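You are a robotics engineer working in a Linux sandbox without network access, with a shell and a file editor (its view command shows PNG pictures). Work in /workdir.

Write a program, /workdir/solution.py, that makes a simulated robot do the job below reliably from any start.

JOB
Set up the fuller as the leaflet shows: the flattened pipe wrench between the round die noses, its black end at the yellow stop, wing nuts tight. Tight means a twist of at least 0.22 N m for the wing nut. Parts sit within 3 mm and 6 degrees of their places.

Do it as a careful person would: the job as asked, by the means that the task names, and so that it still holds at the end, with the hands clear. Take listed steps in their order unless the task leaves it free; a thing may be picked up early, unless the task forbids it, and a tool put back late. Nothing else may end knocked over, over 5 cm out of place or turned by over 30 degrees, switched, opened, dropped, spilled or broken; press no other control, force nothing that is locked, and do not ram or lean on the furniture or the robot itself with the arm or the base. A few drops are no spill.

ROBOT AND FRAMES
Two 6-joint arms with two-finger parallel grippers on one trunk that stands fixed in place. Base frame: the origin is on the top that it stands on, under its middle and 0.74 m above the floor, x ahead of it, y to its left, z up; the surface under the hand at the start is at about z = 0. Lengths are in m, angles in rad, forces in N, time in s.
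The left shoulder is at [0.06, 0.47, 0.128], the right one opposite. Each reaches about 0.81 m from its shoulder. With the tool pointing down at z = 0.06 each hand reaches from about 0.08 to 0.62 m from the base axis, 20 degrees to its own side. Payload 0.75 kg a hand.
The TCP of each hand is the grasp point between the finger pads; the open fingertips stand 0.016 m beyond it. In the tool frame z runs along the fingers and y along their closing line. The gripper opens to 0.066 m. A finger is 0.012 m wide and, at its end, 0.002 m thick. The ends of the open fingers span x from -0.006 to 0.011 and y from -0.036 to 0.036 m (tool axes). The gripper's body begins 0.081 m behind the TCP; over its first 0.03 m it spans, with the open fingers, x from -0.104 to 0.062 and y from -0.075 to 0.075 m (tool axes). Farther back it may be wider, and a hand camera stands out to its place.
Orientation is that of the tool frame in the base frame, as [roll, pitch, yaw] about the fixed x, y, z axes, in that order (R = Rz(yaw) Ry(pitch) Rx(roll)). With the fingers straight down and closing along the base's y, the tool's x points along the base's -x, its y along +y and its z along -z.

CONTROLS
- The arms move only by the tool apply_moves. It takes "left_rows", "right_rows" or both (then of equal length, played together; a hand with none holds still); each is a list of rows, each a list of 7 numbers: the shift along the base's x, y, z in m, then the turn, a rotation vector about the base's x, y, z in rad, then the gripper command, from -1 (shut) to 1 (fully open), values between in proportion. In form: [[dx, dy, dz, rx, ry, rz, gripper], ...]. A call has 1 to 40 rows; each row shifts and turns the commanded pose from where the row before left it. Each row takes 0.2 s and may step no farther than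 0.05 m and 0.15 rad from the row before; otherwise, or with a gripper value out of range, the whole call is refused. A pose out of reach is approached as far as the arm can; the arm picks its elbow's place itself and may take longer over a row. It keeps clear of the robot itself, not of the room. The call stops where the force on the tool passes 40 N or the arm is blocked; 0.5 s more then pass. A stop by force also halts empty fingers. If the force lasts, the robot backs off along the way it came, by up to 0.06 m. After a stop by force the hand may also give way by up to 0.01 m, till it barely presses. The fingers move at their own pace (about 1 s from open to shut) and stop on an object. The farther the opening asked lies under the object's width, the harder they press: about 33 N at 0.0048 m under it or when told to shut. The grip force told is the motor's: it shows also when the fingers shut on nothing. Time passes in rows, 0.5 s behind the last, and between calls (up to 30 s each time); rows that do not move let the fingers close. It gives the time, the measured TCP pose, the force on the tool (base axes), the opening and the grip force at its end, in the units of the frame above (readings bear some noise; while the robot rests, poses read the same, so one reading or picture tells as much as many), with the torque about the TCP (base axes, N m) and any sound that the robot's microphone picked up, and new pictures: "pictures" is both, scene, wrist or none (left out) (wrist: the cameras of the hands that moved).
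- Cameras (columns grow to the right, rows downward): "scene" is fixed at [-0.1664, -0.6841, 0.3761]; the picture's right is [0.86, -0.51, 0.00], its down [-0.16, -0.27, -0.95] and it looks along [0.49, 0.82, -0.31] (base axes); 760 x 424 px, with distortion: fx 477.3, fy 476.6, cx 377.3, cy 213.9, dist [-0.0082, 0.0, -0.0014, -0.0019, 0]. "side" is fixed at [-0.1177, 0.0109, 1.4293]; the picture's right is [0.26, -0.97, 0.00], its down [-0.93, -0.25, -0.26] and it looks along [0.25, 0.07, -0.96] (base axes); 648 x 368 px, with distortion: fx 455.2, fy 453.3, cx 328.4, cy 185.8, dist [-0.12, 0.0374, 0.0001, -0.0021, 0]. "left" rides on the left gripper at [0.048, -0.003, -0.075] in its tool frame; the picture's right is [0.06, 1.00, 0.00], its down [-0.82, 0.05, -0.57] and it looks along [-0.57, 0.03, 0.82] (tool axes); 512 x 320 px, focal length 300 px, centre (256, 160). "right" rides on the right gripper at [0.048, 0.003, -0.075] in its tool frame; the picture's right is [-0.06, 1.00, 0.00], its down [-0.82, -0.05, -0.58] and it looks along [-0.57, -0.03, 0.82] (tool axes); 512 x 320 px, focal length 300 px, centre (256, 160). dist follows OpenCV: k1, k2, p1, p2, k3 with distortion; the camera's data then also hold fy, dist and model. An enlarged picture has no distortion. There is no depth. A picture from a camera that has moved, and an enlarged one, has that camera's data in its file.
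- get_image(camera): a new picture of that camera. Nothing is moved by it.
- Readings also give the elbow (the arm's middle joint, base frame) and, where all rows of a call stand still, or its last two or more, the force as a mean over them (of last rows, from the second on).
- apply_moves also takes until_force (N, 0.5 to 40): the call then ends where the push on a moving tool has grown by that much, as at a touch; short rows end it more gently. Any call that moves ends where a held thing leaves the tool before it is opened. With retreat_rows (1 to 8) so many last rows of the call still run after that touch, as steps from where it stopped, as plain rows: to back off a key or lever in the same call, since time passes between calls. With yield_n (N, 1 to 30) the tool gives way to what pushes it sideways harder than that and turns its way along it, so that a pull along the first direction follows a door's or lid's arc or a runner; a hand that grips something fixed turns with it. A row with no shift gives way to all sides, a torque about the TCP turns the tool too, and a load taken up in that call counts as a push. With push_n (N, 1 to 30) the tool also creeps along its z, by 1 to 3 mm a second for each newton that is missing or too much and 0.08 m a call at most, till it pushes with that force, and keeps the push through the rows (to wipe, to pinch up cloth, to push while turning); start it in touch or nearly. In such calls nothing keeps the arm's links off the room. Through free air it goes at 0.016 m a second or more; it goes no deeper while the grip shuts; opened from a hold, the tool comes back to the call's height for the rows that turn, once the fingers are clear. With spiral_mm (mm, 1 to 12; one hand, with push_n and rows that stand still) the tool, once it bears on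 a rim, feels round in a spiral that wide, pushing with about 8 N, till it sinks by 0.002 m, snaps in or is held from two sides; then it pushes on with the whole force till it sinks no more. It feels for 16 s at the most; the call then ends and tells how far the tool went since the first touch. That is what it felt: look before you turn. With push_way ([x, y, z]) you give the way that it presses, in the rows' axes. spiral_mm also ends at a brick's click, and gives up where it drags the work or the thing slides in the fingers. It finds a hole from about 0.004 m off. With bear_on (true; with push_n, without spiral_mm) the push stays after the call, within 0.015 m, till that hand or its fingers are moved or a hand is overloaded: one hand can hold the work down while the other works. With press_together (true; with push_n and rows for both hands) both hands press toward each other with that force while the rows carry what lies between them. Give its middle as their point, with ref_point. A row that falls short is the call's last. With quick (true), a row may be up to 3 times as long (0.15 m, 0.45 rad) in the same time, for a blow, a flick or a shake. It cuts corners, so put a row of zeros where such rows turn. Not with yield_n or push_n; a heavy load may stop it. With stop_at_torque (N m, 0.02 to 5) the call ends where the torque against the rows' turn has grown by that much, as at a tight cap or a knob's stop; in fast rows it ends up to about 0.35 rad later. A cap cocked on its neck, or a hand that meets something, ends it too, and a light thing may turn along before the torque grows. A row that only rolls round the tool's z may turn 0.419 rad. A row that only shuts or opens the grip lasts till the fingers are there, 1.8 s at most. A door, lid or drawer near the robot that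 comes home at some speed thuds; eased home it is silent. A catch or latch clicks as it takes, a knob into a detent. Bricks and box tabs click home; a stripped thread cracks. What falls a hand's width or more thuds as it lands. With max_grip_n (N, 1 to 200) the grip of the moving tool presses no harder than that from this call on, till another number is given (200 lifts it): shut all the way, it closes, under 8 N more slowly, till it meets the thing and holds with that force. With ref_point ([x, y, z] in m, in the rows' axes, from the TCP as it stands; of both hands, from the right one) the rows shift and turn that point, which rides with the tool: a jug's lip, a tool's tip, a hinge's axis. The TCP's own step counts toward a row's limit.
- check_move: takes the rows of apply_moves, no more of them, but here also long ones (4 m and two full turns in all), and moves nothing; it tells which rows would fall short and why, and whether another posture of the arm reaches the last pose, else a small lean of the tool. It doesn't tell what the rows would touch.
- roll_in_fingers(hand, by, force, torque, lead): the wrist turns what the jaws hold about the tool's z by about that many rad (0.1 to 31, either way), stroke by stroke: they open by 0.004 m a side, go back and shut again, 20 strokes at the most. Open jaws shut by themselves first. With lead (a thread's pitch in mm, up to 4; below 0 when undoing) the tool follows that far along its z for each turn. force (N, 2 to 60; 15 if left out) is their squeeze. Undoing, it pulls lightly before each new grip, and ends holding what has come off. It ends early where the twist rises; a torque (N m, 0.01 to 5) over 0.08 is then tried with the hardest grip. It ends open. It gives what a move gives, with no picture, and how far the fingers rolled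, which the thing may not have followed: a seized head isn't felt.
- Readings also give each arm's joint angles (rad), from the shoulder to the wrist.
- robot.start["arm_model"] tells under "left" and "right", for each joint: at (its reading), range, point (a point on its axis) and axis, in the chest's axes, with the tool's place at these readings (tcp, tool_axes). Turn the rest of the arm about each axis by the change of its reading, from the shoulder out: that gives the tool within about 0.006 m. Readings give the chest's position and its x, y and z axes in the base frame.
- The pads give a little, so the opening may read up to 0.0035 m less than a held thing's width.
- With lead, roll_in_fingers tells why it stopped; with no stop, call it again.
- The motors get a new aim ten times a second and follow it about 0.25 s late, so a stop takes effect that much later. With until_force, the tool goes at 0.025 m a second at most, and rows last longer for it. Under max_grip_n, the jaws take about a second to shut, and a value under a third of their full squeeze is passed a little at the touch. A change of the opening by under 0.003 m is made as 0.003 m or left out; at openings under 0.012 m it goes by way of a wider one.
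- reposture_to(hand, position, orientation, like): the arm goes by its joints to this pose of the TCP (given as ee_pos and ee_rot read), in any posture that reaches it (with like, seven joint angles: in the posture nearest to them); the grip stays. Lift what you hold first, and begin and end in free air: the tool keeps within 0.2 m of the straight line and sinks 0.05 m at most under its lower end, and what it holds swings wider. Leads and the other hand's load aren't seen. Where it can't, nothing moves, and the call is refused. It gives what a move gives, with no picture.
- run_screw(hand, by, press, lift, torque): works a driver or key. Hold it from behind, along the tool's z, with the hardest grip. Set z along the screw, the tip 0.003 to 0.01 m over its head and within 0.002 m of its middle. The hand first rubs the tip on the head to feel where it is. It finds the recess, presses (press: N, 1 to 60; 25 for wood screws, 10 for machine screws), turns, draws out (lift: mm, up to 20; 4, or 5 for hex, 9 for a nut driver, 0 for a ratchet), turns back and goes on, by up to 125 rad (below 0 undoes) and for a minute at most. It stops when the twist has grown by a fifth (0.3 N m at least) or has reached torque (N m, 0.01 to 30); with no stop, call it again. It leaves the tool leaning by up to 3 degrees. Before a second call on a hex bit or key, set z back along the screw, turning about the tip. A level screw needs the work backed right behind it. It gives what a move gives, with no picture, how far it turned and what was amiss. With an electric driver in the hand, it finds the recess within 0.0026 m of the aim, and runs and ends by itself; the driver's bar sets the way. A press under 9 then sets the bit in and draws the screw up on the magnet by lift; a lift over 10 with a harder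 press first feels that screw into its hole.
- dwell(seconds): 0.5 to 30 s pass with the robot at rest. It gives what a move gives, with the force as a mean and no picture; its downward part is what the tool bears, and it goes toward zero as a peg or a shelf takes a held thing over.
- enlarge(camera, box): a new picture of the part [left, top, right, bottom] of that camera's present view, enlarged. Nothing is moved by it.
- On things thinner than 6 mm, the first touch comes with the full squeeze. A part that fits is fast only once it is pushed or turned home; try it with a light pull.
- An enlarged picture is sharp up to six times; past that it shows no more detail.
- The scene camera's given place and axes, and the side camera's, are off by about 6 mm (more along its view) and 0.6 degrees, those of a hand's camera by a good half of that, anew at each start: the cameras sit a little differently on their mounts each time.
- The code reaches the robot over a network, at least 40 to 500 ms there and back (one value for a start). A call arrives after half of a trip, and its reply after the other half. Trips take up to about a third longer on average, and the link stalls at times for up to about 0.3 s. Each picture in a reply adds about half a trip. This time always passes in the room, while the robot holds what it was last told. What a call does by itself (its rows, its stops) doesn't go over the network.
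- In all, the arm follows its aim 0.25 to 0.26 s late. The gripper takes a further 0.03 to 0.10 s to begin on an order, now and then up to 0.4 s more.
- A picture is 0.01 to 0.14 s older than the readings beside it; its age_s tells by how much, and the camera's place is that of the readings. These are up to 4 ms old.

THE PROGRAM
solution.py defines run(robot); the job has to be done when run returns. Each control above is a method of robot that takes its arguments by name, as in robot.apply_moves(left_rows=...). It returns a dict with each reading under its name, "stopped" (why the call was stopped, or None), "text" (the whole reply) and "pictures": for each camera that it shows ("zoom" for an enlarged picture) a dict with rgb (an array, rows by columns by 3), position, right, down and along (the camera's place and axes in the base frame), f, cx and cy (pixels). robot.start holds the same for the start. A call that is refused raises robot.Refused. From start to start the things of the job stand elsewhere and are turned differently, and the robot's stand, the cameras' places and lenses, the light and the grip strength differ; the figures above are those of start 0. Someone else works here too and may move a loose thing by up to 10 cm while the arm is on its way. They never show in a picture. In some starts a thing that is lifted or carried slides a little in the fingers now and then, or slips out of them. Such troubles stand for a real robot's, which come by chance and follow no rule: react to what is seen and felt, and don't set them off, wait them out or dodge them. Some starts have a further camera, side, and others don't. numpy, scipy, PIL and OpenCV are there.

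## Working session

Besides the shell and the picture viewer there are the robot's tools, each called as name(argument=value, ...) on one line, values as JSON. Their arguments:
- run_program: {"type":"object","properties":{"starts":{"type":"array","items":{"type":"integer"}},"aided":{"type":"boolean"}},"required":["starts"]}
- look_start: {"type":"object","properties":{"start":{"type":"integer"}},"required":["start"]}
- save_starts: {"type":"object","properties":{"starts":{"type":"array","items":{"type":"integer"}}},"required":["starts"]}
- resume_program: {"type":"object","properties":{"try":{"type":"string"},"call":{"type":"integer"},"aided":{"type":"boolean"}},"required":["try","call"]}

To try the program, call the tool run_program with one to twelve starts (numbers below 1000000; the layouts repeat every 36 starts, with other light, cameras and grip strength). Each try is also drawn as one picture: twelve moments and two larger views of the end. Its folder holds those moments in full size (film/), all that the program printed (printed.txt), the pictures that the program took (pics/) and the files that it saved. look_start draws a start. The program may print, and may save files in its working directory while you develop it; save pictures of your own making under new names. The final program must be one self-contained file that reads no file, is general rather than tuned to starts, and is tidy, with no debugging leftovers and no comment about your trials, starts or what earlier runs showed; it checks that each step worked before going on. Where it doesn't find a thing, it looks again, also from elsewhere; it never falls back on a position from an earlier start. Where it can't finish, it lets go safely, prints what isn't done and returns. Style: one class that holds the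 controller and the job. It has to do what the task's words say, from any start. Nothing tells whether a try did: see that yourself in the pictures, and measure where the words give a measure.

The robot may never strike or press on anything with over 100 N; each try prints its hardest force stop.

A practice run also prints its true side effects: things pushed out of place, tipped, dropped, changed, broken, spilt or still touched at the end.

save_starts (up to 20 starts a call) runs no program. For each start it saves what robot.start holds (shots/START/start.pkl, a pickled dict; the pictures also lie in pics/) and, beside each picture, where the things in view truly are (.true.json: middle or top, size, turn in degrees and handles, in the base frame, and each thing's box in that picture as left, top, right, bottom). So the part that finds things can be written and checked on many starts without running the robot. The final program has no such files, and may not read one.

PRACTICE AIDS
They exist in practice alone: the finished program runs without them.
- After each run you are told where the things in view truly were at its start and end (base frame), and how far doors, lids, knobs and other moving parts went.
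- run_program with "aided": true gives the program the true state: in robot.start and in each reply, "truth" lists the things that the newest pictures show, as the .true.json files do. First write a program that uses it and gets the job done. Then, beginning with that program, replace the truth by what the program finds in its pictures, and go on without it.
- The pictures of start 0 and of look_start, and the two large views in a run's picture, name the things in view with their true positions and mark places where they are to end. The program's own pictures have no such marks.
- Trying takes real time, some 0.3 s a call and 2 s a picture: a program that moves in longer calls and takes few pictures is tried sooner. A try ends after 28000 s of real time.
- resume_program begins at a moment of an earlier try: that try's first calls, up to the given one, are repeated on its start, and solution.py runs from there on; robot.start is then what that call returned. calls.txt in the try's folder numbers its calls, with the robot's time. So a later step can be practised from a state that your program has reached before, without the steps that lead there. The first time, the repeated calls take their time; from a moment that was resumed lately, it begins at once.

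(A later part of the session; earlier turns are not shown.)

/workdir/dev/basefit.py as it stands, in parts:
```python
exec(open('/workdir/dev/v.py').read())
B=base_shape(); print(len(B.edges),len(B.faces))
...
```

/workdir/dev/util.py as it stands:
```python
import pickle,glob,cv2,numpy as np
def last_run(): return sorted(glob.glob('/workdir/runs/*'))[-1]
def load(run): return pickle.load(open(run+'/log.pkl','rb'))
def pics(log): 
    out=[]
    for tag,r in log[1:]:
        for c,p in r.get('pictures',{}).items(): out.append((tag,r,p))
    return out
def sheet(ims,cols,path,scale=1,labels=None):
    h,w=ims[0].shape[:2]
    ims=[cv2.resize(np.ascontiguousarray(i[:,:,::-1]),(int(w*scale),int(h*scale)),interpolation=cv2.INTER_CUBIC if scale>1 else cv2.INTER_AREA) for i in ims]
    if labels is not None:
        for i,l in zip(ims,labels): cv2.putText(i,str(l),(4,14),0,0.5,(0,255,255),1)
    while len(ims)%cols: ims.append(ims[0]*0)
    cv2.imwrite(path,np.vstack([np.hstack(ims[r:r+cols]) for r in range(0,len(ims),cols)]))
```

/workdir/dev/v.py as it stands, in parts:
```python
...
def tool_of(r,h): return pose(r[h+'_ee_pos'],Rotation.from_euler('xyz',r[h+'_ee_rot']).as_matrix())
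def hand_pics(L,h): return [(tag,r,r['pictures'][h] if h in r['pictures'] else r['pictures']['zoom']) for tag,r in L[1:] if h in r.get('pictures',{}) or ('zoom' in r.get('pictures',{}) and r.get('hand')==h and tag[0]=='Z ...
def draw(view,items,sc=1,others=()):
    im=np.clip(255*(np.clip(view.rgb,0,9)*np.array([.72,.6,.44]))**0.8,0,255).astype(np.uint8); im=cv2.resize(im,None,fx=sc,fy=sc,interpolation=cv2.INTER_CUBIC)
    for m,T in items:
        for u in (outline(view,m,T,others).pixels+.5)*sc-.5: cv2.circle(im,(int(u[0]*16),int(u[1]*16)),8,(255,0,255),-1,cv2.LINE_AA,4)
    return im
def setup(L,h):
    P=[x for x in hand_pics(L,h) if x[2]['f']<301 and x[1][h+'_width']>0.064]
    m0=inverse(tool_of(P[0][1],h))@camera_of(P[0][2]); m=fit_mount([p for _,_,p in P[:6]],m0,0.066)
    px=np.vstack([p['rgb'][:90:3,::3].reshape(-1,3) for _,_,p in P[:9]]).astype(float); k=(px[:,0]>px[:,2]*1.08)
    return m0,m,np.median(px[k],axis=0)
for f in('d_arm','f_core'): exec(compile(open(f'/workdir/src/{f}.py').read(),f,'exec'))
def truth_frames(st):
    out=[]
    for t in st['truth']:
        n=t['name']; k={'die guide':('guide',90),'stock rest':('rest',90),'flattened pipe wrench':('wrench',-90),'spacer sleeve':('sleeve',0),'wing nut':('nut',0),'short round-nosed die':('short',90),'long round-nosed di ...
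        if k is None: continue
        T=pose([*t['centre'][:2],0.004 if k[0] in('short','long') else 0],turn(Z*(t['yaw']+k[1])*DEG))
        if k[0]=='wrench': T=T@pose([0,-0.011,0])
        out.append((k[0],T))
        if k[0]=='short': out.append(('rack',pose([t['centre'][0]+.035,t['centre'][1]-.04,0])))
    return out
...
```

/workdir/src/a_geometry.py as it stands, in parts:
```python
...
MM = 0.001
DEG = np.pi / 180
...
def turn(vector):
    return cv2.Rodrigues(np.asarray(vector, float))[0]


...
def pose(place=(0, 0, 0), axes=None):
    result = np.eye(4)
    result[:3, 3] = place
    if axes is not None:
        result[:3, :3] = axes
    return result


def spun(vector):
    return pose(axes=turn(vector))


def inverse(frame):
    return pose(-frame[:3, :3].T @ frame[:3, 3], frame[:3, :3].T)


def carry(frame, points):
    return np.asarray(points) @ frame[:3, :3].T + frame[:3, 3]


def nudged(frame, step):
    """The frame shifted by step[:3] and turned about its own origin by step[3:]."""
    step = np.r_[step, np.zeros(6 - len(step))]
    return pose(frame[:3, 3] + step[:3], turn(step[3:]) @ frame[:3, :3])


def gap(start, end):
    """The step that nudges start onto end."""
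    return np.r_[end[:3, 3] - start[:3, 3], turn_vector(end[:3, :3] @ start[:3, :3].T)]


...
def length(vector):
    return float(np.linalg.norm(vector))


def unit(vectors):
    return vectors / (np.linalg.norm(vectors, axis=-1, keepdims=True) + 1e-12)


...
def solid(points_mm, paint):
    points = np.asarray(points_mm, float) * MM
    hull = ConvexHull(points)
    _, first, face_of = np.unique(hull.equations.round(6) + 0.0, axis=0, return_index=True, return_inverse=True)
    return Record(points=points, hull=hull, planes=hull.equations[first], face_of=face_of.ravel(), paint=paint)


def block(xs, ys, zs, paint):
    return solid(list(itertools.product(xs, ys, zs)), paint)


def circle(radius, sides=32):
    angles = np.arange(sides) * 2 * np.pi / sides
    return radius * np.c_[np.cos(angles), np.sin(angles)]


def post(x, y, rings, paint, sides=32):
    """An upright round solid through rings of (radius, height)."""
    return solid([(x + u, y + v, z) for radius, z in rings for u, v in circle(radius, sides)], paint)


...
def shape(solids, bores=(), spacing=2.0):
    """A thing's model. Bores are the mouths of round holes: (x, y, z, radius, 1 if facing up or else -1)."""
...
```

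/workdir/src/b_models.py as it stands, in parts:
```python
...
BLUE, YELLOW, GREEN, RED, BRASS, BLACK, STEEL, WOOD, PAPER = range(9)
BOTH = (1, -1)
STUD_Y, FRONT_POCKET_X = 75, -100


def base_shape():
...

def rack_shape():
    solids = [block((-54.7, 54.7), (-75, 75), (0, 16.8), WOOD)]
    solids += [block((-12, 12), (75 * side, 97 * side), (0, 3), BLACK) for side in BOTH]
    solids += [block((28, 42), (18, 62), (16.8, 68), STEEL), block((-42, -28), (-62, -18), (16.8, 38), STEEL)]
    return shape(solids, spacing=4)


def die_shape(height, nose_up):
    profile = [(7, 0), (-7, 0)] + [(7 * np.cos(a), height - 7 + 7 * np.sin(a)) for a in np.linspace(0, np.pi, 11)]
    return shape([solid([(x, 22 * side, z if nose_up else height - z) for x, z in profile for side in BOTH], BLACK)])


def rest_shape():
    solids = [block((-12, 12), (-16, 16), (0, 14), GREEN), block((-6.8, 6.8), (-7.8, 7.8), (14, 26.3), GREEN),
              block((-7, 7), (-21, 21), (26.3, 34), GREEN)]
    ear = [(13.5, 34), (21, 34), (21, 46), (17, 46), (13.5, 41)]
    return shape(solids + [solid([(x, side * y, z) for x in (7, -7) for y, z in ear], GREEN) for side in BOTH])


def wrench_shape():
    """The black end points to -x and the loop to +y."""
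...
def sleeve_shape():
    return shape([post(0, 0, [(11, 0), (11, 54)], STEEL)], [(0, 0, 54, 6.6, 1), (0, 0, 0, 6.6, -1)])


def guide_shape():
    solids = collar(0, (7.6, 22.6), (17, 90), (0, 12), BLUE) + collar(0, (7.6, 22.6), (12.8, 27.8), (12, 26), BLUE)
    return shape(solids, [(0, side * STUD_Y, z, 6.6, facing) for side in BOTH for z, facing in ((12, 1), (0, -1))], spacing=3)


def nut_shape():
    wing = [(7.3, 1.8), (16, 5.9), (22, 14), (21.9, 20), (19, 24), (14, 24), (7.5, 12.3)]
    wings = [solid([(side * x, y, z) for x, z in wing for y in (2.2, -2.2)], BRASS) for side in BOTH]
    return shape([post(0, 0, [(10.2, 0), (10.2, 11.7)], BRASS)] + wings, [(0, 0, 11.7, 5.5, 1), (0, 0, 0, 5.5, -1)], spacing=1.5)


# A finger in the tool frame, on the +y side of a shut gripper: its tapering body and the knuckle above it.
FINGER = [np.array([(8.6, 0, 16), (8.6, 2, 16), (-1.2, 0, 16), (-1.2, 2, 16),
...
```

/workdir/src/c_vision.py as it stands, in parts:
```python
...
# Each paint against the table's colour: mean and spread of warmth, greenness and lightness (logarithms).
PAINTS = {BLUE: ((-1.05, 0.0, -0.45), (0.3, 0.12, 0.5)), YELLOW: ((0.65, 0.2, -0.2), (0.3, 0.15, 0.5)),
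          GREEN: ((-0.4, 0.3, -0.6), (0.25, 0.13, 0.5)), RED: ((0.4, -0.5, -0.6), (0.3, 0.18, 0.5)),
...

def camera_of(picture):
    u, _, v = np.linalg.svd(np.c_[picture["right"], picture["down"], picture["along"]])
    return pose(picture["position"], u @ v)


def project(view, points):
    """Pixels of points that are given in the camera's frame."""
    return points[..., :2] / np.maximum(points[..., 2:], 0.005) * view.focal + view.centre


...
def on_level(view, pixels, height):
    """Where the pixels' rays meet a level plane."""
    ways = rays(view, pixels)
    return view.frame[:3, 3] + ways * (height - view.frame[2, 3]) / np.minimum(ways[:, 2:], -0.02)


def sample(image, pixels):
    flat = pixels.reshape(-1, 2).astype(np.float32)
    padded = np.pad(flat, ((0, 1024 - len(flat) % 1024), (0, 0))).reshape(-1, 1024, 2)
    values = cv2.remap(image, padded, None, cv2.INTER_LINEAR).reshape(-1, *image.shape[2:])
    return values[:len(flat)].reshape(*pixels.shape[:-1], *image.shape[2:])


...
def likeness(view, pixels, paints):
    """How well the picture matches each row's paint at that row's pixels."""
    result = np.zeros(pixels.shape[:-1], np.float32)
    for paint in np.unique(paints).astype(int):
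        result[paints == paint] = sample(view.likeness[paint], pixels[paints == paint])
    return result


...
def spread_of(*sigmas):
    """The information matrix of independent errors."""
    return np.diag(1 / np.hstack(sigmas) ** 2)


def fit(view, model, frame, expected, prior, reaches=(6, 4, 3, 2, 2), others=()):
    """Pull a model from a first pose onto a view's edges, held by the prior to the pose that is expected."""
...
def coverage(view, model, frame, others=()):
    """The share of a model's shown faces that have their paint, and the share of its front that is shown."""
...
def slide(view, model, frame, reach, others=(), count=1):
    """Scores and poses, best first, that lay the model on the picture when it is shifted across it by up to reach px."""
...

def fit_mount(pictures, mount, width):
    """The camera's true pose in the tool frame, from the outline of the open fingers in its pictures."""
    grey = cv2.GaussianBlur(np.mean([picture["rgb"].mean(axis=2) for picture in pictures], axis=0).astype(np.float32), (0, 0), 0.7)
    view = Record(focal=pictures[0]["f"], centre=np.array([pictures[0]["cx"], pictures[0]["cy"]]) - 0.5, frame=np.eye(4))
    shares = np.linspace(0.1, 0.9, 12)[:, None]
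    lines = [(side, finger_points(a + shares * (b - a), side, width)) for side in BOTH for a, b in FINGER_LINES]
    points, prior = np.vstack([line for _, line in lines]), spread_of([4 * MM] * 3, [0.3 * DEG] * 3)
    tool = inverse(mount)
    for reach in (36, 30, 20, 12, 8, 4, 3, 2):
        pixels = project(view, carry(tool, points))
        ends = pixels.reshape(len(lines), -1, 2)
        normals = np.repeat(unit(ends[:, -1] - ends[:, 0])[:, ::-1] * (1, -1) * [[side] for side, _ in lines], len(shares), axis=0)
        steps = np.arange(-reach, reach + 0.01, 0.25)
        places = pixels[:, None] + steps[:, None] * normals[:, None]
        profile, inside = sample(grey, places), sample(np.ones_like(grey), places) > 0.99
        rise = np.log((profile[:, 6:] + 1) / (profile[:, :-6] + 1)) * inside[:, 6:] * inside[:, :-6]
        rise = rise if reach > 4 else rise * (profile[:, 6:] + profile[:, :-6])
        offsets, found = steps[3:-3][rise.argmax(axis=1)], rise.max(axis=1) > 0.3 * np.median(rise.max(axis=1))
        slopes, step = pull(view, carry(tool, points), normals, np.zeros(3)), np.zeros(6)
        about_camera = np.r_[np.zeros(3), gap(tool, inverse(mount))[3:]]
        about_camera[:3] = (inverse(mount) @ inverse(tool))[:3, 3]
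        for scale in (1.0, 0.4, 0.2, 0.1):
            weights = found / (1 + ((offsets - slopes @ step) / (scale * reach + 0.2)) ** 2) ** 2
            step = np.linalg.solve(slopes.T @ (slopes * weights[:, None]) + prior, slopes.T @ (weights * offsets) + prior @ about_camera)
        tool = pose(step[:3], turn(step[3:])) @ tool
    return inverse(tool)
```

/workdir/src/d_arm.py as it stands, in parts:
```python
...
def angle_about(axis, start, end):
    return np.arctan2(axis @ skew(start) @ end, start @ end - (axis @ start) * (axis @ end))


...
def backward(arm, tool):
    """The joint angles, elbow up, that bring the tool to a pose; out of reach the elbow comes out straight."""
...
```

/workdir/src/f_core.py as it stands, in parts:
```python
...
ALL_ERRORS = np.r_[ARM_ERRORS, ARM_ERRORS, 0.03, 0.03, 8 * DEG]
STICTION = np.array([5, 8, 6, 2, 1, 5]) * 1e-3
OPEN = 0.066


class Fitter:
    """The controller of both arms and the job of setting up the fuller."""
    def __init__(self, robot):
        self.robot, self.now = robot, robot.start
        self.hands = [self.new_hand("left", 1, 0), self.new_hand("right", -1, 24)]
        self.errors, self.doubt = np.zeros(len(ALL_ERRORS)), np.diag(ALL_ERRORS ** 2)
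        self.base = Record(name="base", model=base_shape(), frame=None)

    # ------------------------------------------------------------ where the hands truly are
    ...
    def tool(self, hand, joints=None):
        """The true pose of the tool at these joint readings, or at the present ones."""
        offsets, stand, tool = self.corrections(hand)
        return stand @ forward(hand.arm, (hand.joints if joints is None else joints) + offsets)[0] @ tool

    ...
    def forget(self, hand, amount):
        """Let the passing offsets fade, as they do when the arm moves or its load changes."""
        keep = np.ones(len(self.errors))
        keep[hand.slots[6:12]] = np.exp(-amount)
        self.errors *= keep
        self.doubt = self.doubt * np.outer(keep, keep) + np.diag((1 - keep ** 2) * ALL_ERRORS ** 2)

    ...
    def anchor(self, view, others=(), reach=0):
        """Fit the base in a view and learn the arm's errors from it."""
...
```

```bash
cd /workdir; python3 - <<'E'
s=open('src/c_vision.py').read()
old=s[s.index('PAINTS = {'):s.index('def camera_of')]
new='''PAINTS = {BLUE: ((-0.66, -0.06, -0.45), (0.11, 0.04, 0.3)), YELLOW: ((0.4, 0.15, -0.25), (0.14, 0.06, 0.3)),
          GREEN: ((-0.3, 0.17, -0.48), (0.1, 0.06, 0.3)), RED: ((0.24, -0.3, -0.45), (0.16, 0.08, 0.3)),
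          BRASS: ((0.38, 0.09, -0.25), (0.11, 0.055, 0.35)), BLACK: ((-0.31, -0.06, -0.68), (0.1, 0.04, 0.2)),
          STEEL: ((-0.29, -0.04, -0.18), (0.1, 0.035, 0.25)), WOOD: ((0.11, -0.035, -0.38), (0.06, 0.03, 0.2)),
          PAPER: ((-0.3, -0.03, 0.25), (0.08, 0.035, 0.2))}


'''
s=s.replace(old,new)
old=s[s.index('def fit_mount('):]
new='''def patches(view, paint, others):
    """The middle and the area (px) of each patch of a paint that none of the known things accounts for."""
    mask = ((view.likeness[paint] > 0.5) & (view.free > 0.5)).astype(np.uint8)
    for model, frame in others:
        for piece in model.solids:
            seen = carry(inverse(view.frame) @ frame, piece.points)
            if seen[:, 2].max() > 0.05:
                corners = cv2.convexHull(np.clip(project(view, seen), -9e3, 9e3).round().astype(np.int32))
                cv2.fillConvexPoly(mask, corners, 0)
                cv2.polylines(mask, [corners], True, 0, 5)
    mask = cv2.morphologyEx(cv2.morphologyEx(mask, cv2.MORPH_CLOSE, np.ones((3, 3))), cv2.MORPH_OPEN, np.ones((3, 3)))
    _, _, stats, middles = cv2.connectedComponentsWithStats(mask)
    return list(zip(middles[1:], stats[1:, cv2.CC_STAT_AREA]))


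def table_colour(pictures):
    pixels = np.vstack([picture["rgb"][:80:2, ::2].reshape(-1, 3) for picture in pictures]).astype(float) + 1
    warmth = np.log(pixels[:, 0] / pixels[:, 2])
    counts, bounds = np.histogram(warmth, np.arange(-0.1, 0.9, 0.01))
    commonest = bounds[np.convolve(counts, np.ones(9), "same").argmax()]
    return np.median(pixels[abs(warmth - commonest) < 0.08], axis=0)


def find_leaflet(views):
    """The pose at which the leaflet's front covers the most paper, and has the least just outside its rim."""
    across, up = (grid.ravel() for grid in np.meshgrid(np.linspace(-1.1, 1.1, 12), np.linspace(-0.1, 1.1, 8)))
    foot, top = np.array(LEAFLET_PROFILE[:2]) * MM
    points = np.c_[foot[0] + up * (top[0] - foot[0]), across * LEAFLET_HALF_WIDTH * MM, up * top[1]]
    inside = (abs(across) < 1) & (up > 0) & (up < 1)
    best, spans = np.array([0.62, 0.0, 0.0]), np.array([0.21, 0.35, 35 * DEG])
    for _ in range(3):
        trials = best + spans * np.array(list(itertools.product(np.linspace(-1, 1, 11), repeat=3)))
        placed = np.array([carry(pose((x, y, 0), turn(Z * yaw)), points) for x, y, yaw in trials])
        scores = np.zeros(len(trials))
        for view in views:
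            pixels = project(view, carry(inverse(view.frame), placed))
            paper = sample(cv2.blur(cv2.dilate(view.likeness[PAPER], np.ones((5, 5))), (13, 13)), pixels)
            scores += (sample(view.free, pixels) * np.where(inside, paper - 0.4, -0.7 * paper)).sum(axis=1)
        best, spans = trials[scores.argmax()], spans / 3.5
    return pose((*best[:2], 0), turn(Z * best[2])) if scores.max() > 5 else None


'''+old
s=s.replace(old,new)
open('src/c_vision.py','w').write(s)
s=open('src/b_models.py').read()
s=s.replace('''def rack_shape():
    solids = [block((-54.7, 54.7), (-75, 75), (0, 16.8), WOOD)]''','''def rack_shape(round_dies=()):
    """The rack with its two flat dies, and with those round ones that are given with their poses."""
    solids = [block((-54.7, 54.7), (-75, 75), (0, 16.8), WOOD)]
    solids += [solid(carry(frame, model.solids[0].points) / MM, BLACK) for model, frame in round_dies]''')
s=s.replace('''STUD_Y, FRONT_POCKET_X = 75, -100
''','''STUD_Y, FRONT_POCKET_X = 75, -100
LEAFLET_PROFILE, LEAFLET_HALF_WIDTH = [(-96, 0), (37, 265), (96, 0)], 210
''')
s=s.replace('''# A finger in the tool''','''def leaflet_shape():
    return shape([solid([(x, side * LEAFLET_HALF_WIDTH, z) for x, z in LEAFLET_PROFILE for side in BOTH], PAPER)], spacing=9)


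def robot_shape():
    """The feet of both arms, and the mast that leans back between them."""
    solids = [post(50, 470 * side, [(105, 0), (105, 22), (70, 80)], BLACK, 12) for side in BOTH]
    mast = [(x + u, v, z) for x, z in ((0, 50), (-190, 500)) for u, v in circle(28, 8)]
    return shape(solids + [post(0, 0, [(50, 0), (50, 35), (38, 80)], BLACK, 12), solid(mast, BLACK)], spacing=9)


# A finger in the tool''')
open('src/b_models.py','w').write(s)
E
cat > src/e_parts.py <<'E'


# ---------------------------------------------------------------- the parts: how they may lie, are held, and are to end

def stance(model, down):
    """The model on the table, with one of its directions pointing down."""
    frame = pose(axes=Rotation.align_vectors([-Z], [unit(np.array(down, float))])[0].as_matrix())
    return nudged(frame, [0, 0, -carry(frame, model.corners)[:, 2].min()])


def kind_of(model, paint, downs=(-Z,), turns=1, pinches=(), goals=(), entry=0):
    """Turns: how many turns about z leave it alike. Pinches: the fingertips' middle, their closing line, the width
    between them and a cost. Goals: its poses on the base. Entry: how far it has to be lowered into them."""
    painted = model.faces[model.faces[:, 6] == paint]
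    return Record(model=model, paint=paint, key=painted[:, :3].mean(axis=0), area=len(painted) * (1.5 * model.spacing) ** 2 / 4,
                  stances=[stance(model, down) for down in downs], turns=turns, entry=entry * MM,
                  pinches=[(np.array(point) * MM, axis, width * MM, cost) for point, axis, width, cost in pinches],
                  goals=[pose(np.array(goal[:3]) * MM, turn(Z * sum(goal[3:]) * DEG)) for goal in goals])


def all_kinds():
    return {
        "short die": kind_of(die_shape(34, True), BLACK, (-Z, X, Y), 2, [((0, 0, 20), X, 14, 0), ((0, 0, 20), Y, 44, 1)], [(0, 0, 12)], 12.2),
        "stock rest": kind_of(rest_shape(), GREEN, (-Z, (1, 0, 0.16), (0, 1, -0.19), Z), 2, [((0, 0, 23), X, 14, 0), ((0, 0, 31), Y, 42, 1)],
                              [(FRONT_POCKET_X, 0, 12)], 12.2),
        "wrench": kind_of(wrench_shape(), RED, (-Z, Z, -Y), 1, [((19, 0, 5), Y, 24, 0)], [(-62.5, 0, 46, 180)], 14.7),
        "sleeve": kind_of(sleeve_shape(), STEEL, (-Z, X), 24, [((0, 0, 38), Y, 22, 0)], [(0, side * STUD_Y, 12) for side in BOTH], 80.3),
        "guide": kind_of(guide_shape(), BLUE, (-Z, Z, X), 2, [((0, 0, 17), Y, 55.6, 0), ((0, 0, 17), X, 25.6, 1)], [(0, 0, 66)], 26.3),
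        "wing nut": kind_of(nut_shape(), BRASS, (-Z, (0, 12.3, 8), Z), 2, [((0, 0, 4), Y, 20.4, 0)], [(0, side * STUD_Y, 78) for side in BOTH], 14.3),
        "long die": kind_of(die_shape(64, False), BLACK, (-Z, X, Y, Z), 2, [((0, 0, 52), X, 14, 0), ((0, 0, 52), Y, 44, 1)], [(0, 0, 50.5)], 41.5)}


RACK_SLOTS = {"short die": pose(np.array([-35, 40, 4]) * MM), "long die": pose(np.array([35, -40, 4]) * MM)}
E
cat > src/g_find.py <<'E'

    # ------------------------------------------------------------ finding things

    def others(self, *but):
        """Model and pose of everything that is known to stand about."""
        return [(thing.model, thing.frame) for thing in self.things if thing.frame is not None and not any(thing is one for one in but)]

    def rate(self, view, model, frame, others):
        """A model fitted on the table near a pose, and how convincing that is."""
        prior = spread_of([8 * MM] * 2, 2 * MM, [1 * DEG] * 2, 8 * DEG)
        expected = nudged(frame, [0, 0, self.floor(model, frame) - carry(frame, model.corners)[:, 2].min()])
        found = fit(view, model, frame, expected, prior, (5, 3, 2, 2), others)
        painted, found.shown = coverage(view, model, found.frame, others)
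        found.score = found.support * np.sqrt(painted)
        return found

    def floor(self, model, frame):
        return 0.0

    def spot(self, kind, views, others, stances=None, wanted=1, near=None):
        """Poses at which things of a kind show in the views, best first, each with its score."""
        leads, finds, tried = [], [], []
        for view in views:
            for middle, area in patches(view, kind.paint, others):
                place = on_level(view, middle[None], kind.key[2])[0]
                distance = length(place - view.frame[:3, 3])
                share = area * (distance / view.focal) ** 2 / kind.area
                within = -0.17 < place[0] < 0.6 and abs(place[1]) < 0.65 if near is None else length(place[:2] - near[0][:2]) < near[1]
                if 0.15 < share < 2.2 and distance < 0.7 and within:
                    leads.append((min(share, 0.9) / distance, view, middle, place, np.sqrt(area)))
        for _, view, middle, place, size in sorted(leads, key=lambda lead: -lead[0]):
            if sum(length(place - other) < 0.025 for other in tried) >= 3 or len(tried) >= 12 * wanted:
                continue
            if any(score > CONVINCING and length(place[:2] - carry(frame, kind.key)[:2]) < 0.02 + np.sqrt(kind.area) / 2 for score, frame in finds):
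                continue
            tried.append(place)
            guesses = []
            for lying in stances or kind.stances[:1]:
                period = 2 * np.pi / (kind.turns if lying[2, 2] > 0.9 else min(kind.turns, 2) if kind.turns > 2 else 1)
                for yaw in np.arange(0, period - 1e-6, 15 * DEG):
                    frame = spun(Z * yaw) @ lying
                    key = carry(frame, kind.key)
                    frame = nudged(frame, on_level(view, middle[None], key[2])[0] - key)
                    guesses += slide(view, kind.model, frame, max(10, 0.55 * size), others)
            guesses.sort(key=lambda guess: -guess[0])
            fits = [self.rate(view, kind.model, fit(view, kind.model, frame, frame, spread_of([0.02] * 2, 2 * MM, [1 * DEG] * 2, 15 * DEG),
                                                    (12, 8, 5) if size > 25 else (5,), others).frame, others) for _, frame in guesses[:4]]
            if fits:
                finds.append(self.confirm(kind.model, max(fits, key=lambda found: found.score * found.shown ** 0.25).frame, views, others))
        finds.sort(key=lambda find: -find[0])
        return [find for index, find in enumerate(finds)
                if all(length(carry(find[1], kind.key) - carry(better[1], kind.key)) > 0.02 for better in finds[:index])]

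    def confirm(self, model, frame, views, others):
        """The score of a pose over all views that show it, and that pose as the best of them sees it."""
        fits = []
        for view in views:
            distance = length(frame[:3, 3] - view.frame[:3, 3])
            if distance < 0.7 and coverage(view, model, frame, others)[1] > 0.35:
                found = self.rate(view, model, frame, others)
                fits.append((found.shown ** 2 * (0.4 / max(distance, 0.2)) ** 2, found))
        if not fits:
            return 0.0, frame
        score = sum(weight * found.score for weight, found in fits) / (sum(weight for weight, _ in fits) + 0.15)
        return score, max(fits, key=lambda one: one[0] * one[1].score ** 2)[1].frame

    def find_base(self, views):
        """Find the base in the views and calibrate both arms on it."""
        kind = kind_of(self.base.model, BLUE)
        finds = [(score, frame, view) for view in views for score, frame in self.spot(kind, [view], [])[:1]]
        for _, frame, first in sorted(finds, key=lambda find: -find[0])[:3]:
            self.base.frame = pose(frame[:3, 3] * (1, 1, 0), turn(Z * angle_about(Z, X, frame[:3, 0])))
            self.errors[:] = 0
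            for reach in (45, 0):
                self.doubt, anchored = np.diag(ALL_ERRORS ** 2), set()
                for view in sorted(views, key=lambda view: view is not first):
                    self.forget(view.hand, 9)
                    view.frame = self.tool(view.hand, view.joints) @ view.hand.mount
                    if coverage(view, self.base.model, self.base.frame)[1] > 0.25 and self.anchor(view, reach=reach):
                        anchored.add(view.hand.name)
            for view in views:
                self.forget(view.hand, 9)
                view.frame = self.tool(view.hand, view.joints) @ view.hand.mount
            if len(anchored) == 2:
                return True
        self.base.frame = None
        return False

    def find_parts(self, views):
        """Look in the views for whatever has not been found yet."""
        if self.leaflet.frame is None:
            self.leaflet.frame = find_leaflet(views)
        if self.rack.frame is None:
            full = kind_of(rack_shape([(self.kinds[name].model, slot) for name, slot in RACK_SLOTS.items()]), WOOD)
            for score, frame in self.spot(full, views, self.others())[:1]:
                self.trace("rack", score)  # dev
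                if score > FAINT:
                    self.rack.frame = frame
                    for part in self.parts:
                        if part.name in RACK_SLOTS:
                            part.frame = frame @ RACK_SLOTS[part.name]
        for name in ("guide", "wrench", "stock rest", "wing nut", "sleeve", "short die", "long die"):
            missing = [part for part in self.parts if part.name == name and part.frame is None]
            if missing:
                finds = self.spot(self.kinds[name], views, self.others(), wanted=len(missing))
                self.trace(name, [round(float(score), 2) for score, _ in finds[:4]])  # dev
                for part, (score, frame) in zip(missing, finds):
                    if score > FAINT:
                        part.frame = frame
        return all(thing.frame is not None for thing in self.parts)
E
python3 - <<'E'
s=open('/workdir/src/f_core.py').read()
s=s.replace('''        self.base = Record(name="base", model=base_shape(), frame=None)
''','''        self.kinds = all_kinds()
        self.base, self.rack, self.leaflet = (Record(model=model, frame=None) for model in (base_shape(), rack_shape(), leaflet_shape()))
        self.parts = [Record(name=name, kind=kind, model=kind.model, frame=None, goal=None)
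                      for name, kind in self.kinds.items() for _ in kind.goals]
        self.things = [Record(model=robot_shape(), frame=np.eye(4)), self.base, self.rack, self.leaflet] + self.parts

    def trace(self, *words):  # dev
        print("%.0f" % self.now["t"], *(np.round(word, 2) if isinstance(word, (float, np.ndarray, np.floating)) else word for word in words))  # dev
''')
s=s.replace('OPEN = 0.066\n','OPEN = 0.066\nCONVINCING, FAINT = 0.42, 0.3\n')
open('/workdir/src/f_core.py','w').write(s)
s=open('/workdir/dev/v.py').read()
s=s.replace("for f in('d_arm','f_core'): exec(compile(open(f'/workdir/src/{f}.py').read(),f,'exec'))","_src=''.join(open(f).read() for f in sorted(glob.glob('/workdir/src/[d-z]*.py'))); open('/tmp/rest_src.py','w').write(_src); exec(compile(_src,'/tmp/rest_src.py','exec'))")
s=s.replace("return m0,m,np.median(px[k],axis=0)","return m0,m,table_colour([p for _,_,p in P[:9]])")
open('/workdir/dev/v.py','w').write(s)
E
cat > dev/t_find.py <<'E'
exec(open('/workdir/dev/v.py').read())
np.set_printoptions(linewidth=220,suppress=True,precision=2)
NM={'guide':'guide','stock rest':'rest','wrench':'wrench','sleeve':'sleeve','wing nut':'nut','short die':'short','long die':'long'}
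for s in sys.argv[1:]:
    d=f'/workdir/runs/008_start{s}'; L=load(d); st=L[0][1]; t0=time.time(); F=Fitter(Record(start=st)); V=[]; out=[]; F.trace=lambda *a: out.append(a)
    for hand in F.hands:
        m0,hand.mount,hand.table=setup(L,hand.name)
        V+=[F.view(hand,p,backward(hand.arm,tool_of(r,hand.name)),r[hand.name+'_width']) for tag,r,p in hand_pics(L,hand.name) if tag=='survey']
    t1=time.time(); ok=F.find_base(V); t2=time.time(); ok2=F.find_parts(V); TR=truth_frames(st); E=[]
    for p in F.parts+[Record(name='leaflet',frame=F.leaflet.frame,kind=Record(turns=1))]:
        c=[T for n,T in TR if n==NM.get(p.name,p.name)]
        if p.frame is None: E.append('MISSING '+p.name)
        elif c:
            g=min((gap(T,p.frame) for T in c),key=lambda g:length(g[:3])); per=360/p.kind.turns; E.append('%.0f/%.0f'%(length(g[:2])*1e3,(np.degrees(g[5])+per/2)%per-per/2))
    print(s,ok,ok2,'t %.0f %.0f %.0f'%(t1-t0,t2-t1,time.time()-t2),E); print('    ',[(a[:4],np.round(b,2).tolist()) for a,b in out])
    sheet([draw(v,F.others()) for v in V[::2]],3,f'/tmp/f{s}.png')
E
(python3 dev/t_find.py 0 2 5 7 8 11 > /tmp/o1 2>&1 & python3 dev/t_find.py 20 22 27 30 32 34 > /tmp/o2 2>&1; wait); cat /tmp/o1 /tmp/o2
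```

```text
0 True False t 1 11 5 ['1/-0', '2/-0', 'MISSING wrench', '0/-2', '1/2', 'MISSING guide', '2/-0', '3/1', '1/-0', '11/-2']
     [('rack', 0.46), ('guid', []), ('wren', [0.0]), ('stoc', [0.42]), ('wing', [0.54, 0.38]), ('slee', [0.47, 0.45, 0.15, 0.08])]
2 True False t 1 12 11 ['547/-87', '3/1', '2/-0', '2/-1', '5/4', '2/-0', '4/1', 'MISSING wing nut', 'MISSING long die']
     [('rack', 0.04), ('guid', [0.58]), ('wren', [0.59]), ('stoc', [0.48]), ('wing', [0.41]), ('slee', [0.59, 0.34, 0.16, 0.14]), ('shor', [0.61, 0.34, 0.15, 0.11]), ('long', [0.24, 0.12, 0.08, 0.04])]
5 True False t 1 13 12 ['MISSING short die', '2/1', '3/-2', '3/-0', '4/-2', '3/-0', '5/1', '6/0', 'MISSING long die']
     [('rack', 0.0), ('guid', [0.58]), ('wren', [0.45]), ('stoc', [0.37]), ('wing', [0.44, 0.33]), ('slee', [0.57, 0.48, 0.29, 0.28]), ('shor', [0.28, 0.14, 0.12, 0.12]), ('long', [0.19, 0.15, 0.13, 0.12])]
7 True False t 1 12 15 ['123/-1', '3/1', '3/1', '3/-6', '4/1', '2/-0', 'MISSING wing nut', 'MISSING wing nut', '1012/-90']
     [('rack', 0.03), ('guid', [0.57, 0.13, 0.12]), ('wren', [0.4]), ('stoc', [0.44]), ('wing', [0.29, 0.15]), ('slee', [0.52, 0.49, 0.16, 0.14]), ('shor', [0.37, 0.16, 0.15, 0.13]), ('long', [0.31, 0.28, 0.24, 0.14])]
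8 True False t 1 13 8 ['5/-0', '5/-0', 'MISSING wrench', '5/-3', '5/0', '5/-0', '4/0', '7/0', '5/-0']
     [('rack', 0.45), ('guid', [0.53, 0.14]), ('wren', []), ('stoc', [0.46]), ('wing', [0.49, 0.34]), ('slee', [0.47, 0.45, 0.17, 0.14])]
11 True False t 1 13 9 ['3/0', '4/-0', 'MISSING wrench', '3/4', '0/0', '3/0', '2/1', '1/0', '3/0', '14/-1']
     [('rack', 0.44), ('guid', [0.61, 0.17]), ('wren', [0.0]), ('stoc', [0.52]), ('wing', [0.5, 0.39]), ('slee', [0.48, 0.39, 0.13, 0.12])]
20 True False t 1 13 11 ['8/-0', '8/0', 'MISSING wrench', '7/0', '8/-7', '7/-0', 'MISSING wing nut', 'MISSING wing nut', '8/-0']
     [('rack', 0.38), ('guid', [0.6]), ('wren', []), ('stoc', [0.48]), ('wing', [0.21, 0.2]), ('slee', [0.6, 0.5, 0.34, 0.13])]
22 True True t 1 14 9 ['6/-1', '6/-0', '10/-1', '6/-1', '10/3', '12/-1', '4/-1', '3/0', '7/-1', '7/-2']
     [('rack', 0.43), ('guid', [0.55]), ('wren', [0.53]), ('stoc', [0.48]), ('wing', [0.51, 0.31]), ('slee', [0.6, 0.56, 0.34, 0.19])]
27 True True t 1 10 11 ['2/0', '0/0', '2/-1', '1/5', '3/1', '2/0', '2/-0', '3/0', '2/0']
     [('rack', 0.39), ('guid', [0.61, 0.21]), ('wren', [0.47]), ('stoc', [0.45]), ('wing', [0.46, 0.32]), ('slee', [0.36, 0.31, 0.21, 0.16])]
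30 True False t 1 9 10 ['5/0', '5/0', '5/-0', '5/-1', '5/4', 'MISSING guide', '6/-1', 'MISSING wing nut', '6/0', '8/0']
     [('rack', 0.41), ('guid', [0.13, 0.1, 0.06, 0.04]), ('wren', [0.59]), ('stoc', [0.51]), ('wing', [0.41, 0.16]), ('slee', [0.51, 0.49, 0.14, 0.13])]
32 True False t 1 11 9 ['7/0', '5/0', 'MISSING wrench', '5/-4', '4/-5', '3/1', '8/1', '10/-0', '7/0', '6/-1']
     [('rack', 0.39), ('guid', [0.59, 0.03]), ('wren', []), ('stoc', [0.36]), ('wing', [0.36, 0.36]), ('slee', [0.52, 0.48, 0.33, 0.11])]
34 True False t 1 13 6 ['2/-0', '1/0', 'MISSING wrench', '1/-7', '6/5', '2/-0', '2/-0', '4/1', '3/-0']
     [('rack', 0.43), ('guid', [0.57]), ('wren', []), ('stoc', [0.47]), ('wing', [0.55, 0.38]), ('slee', [0.42, 0.34, 0.12, 0.11])]
```

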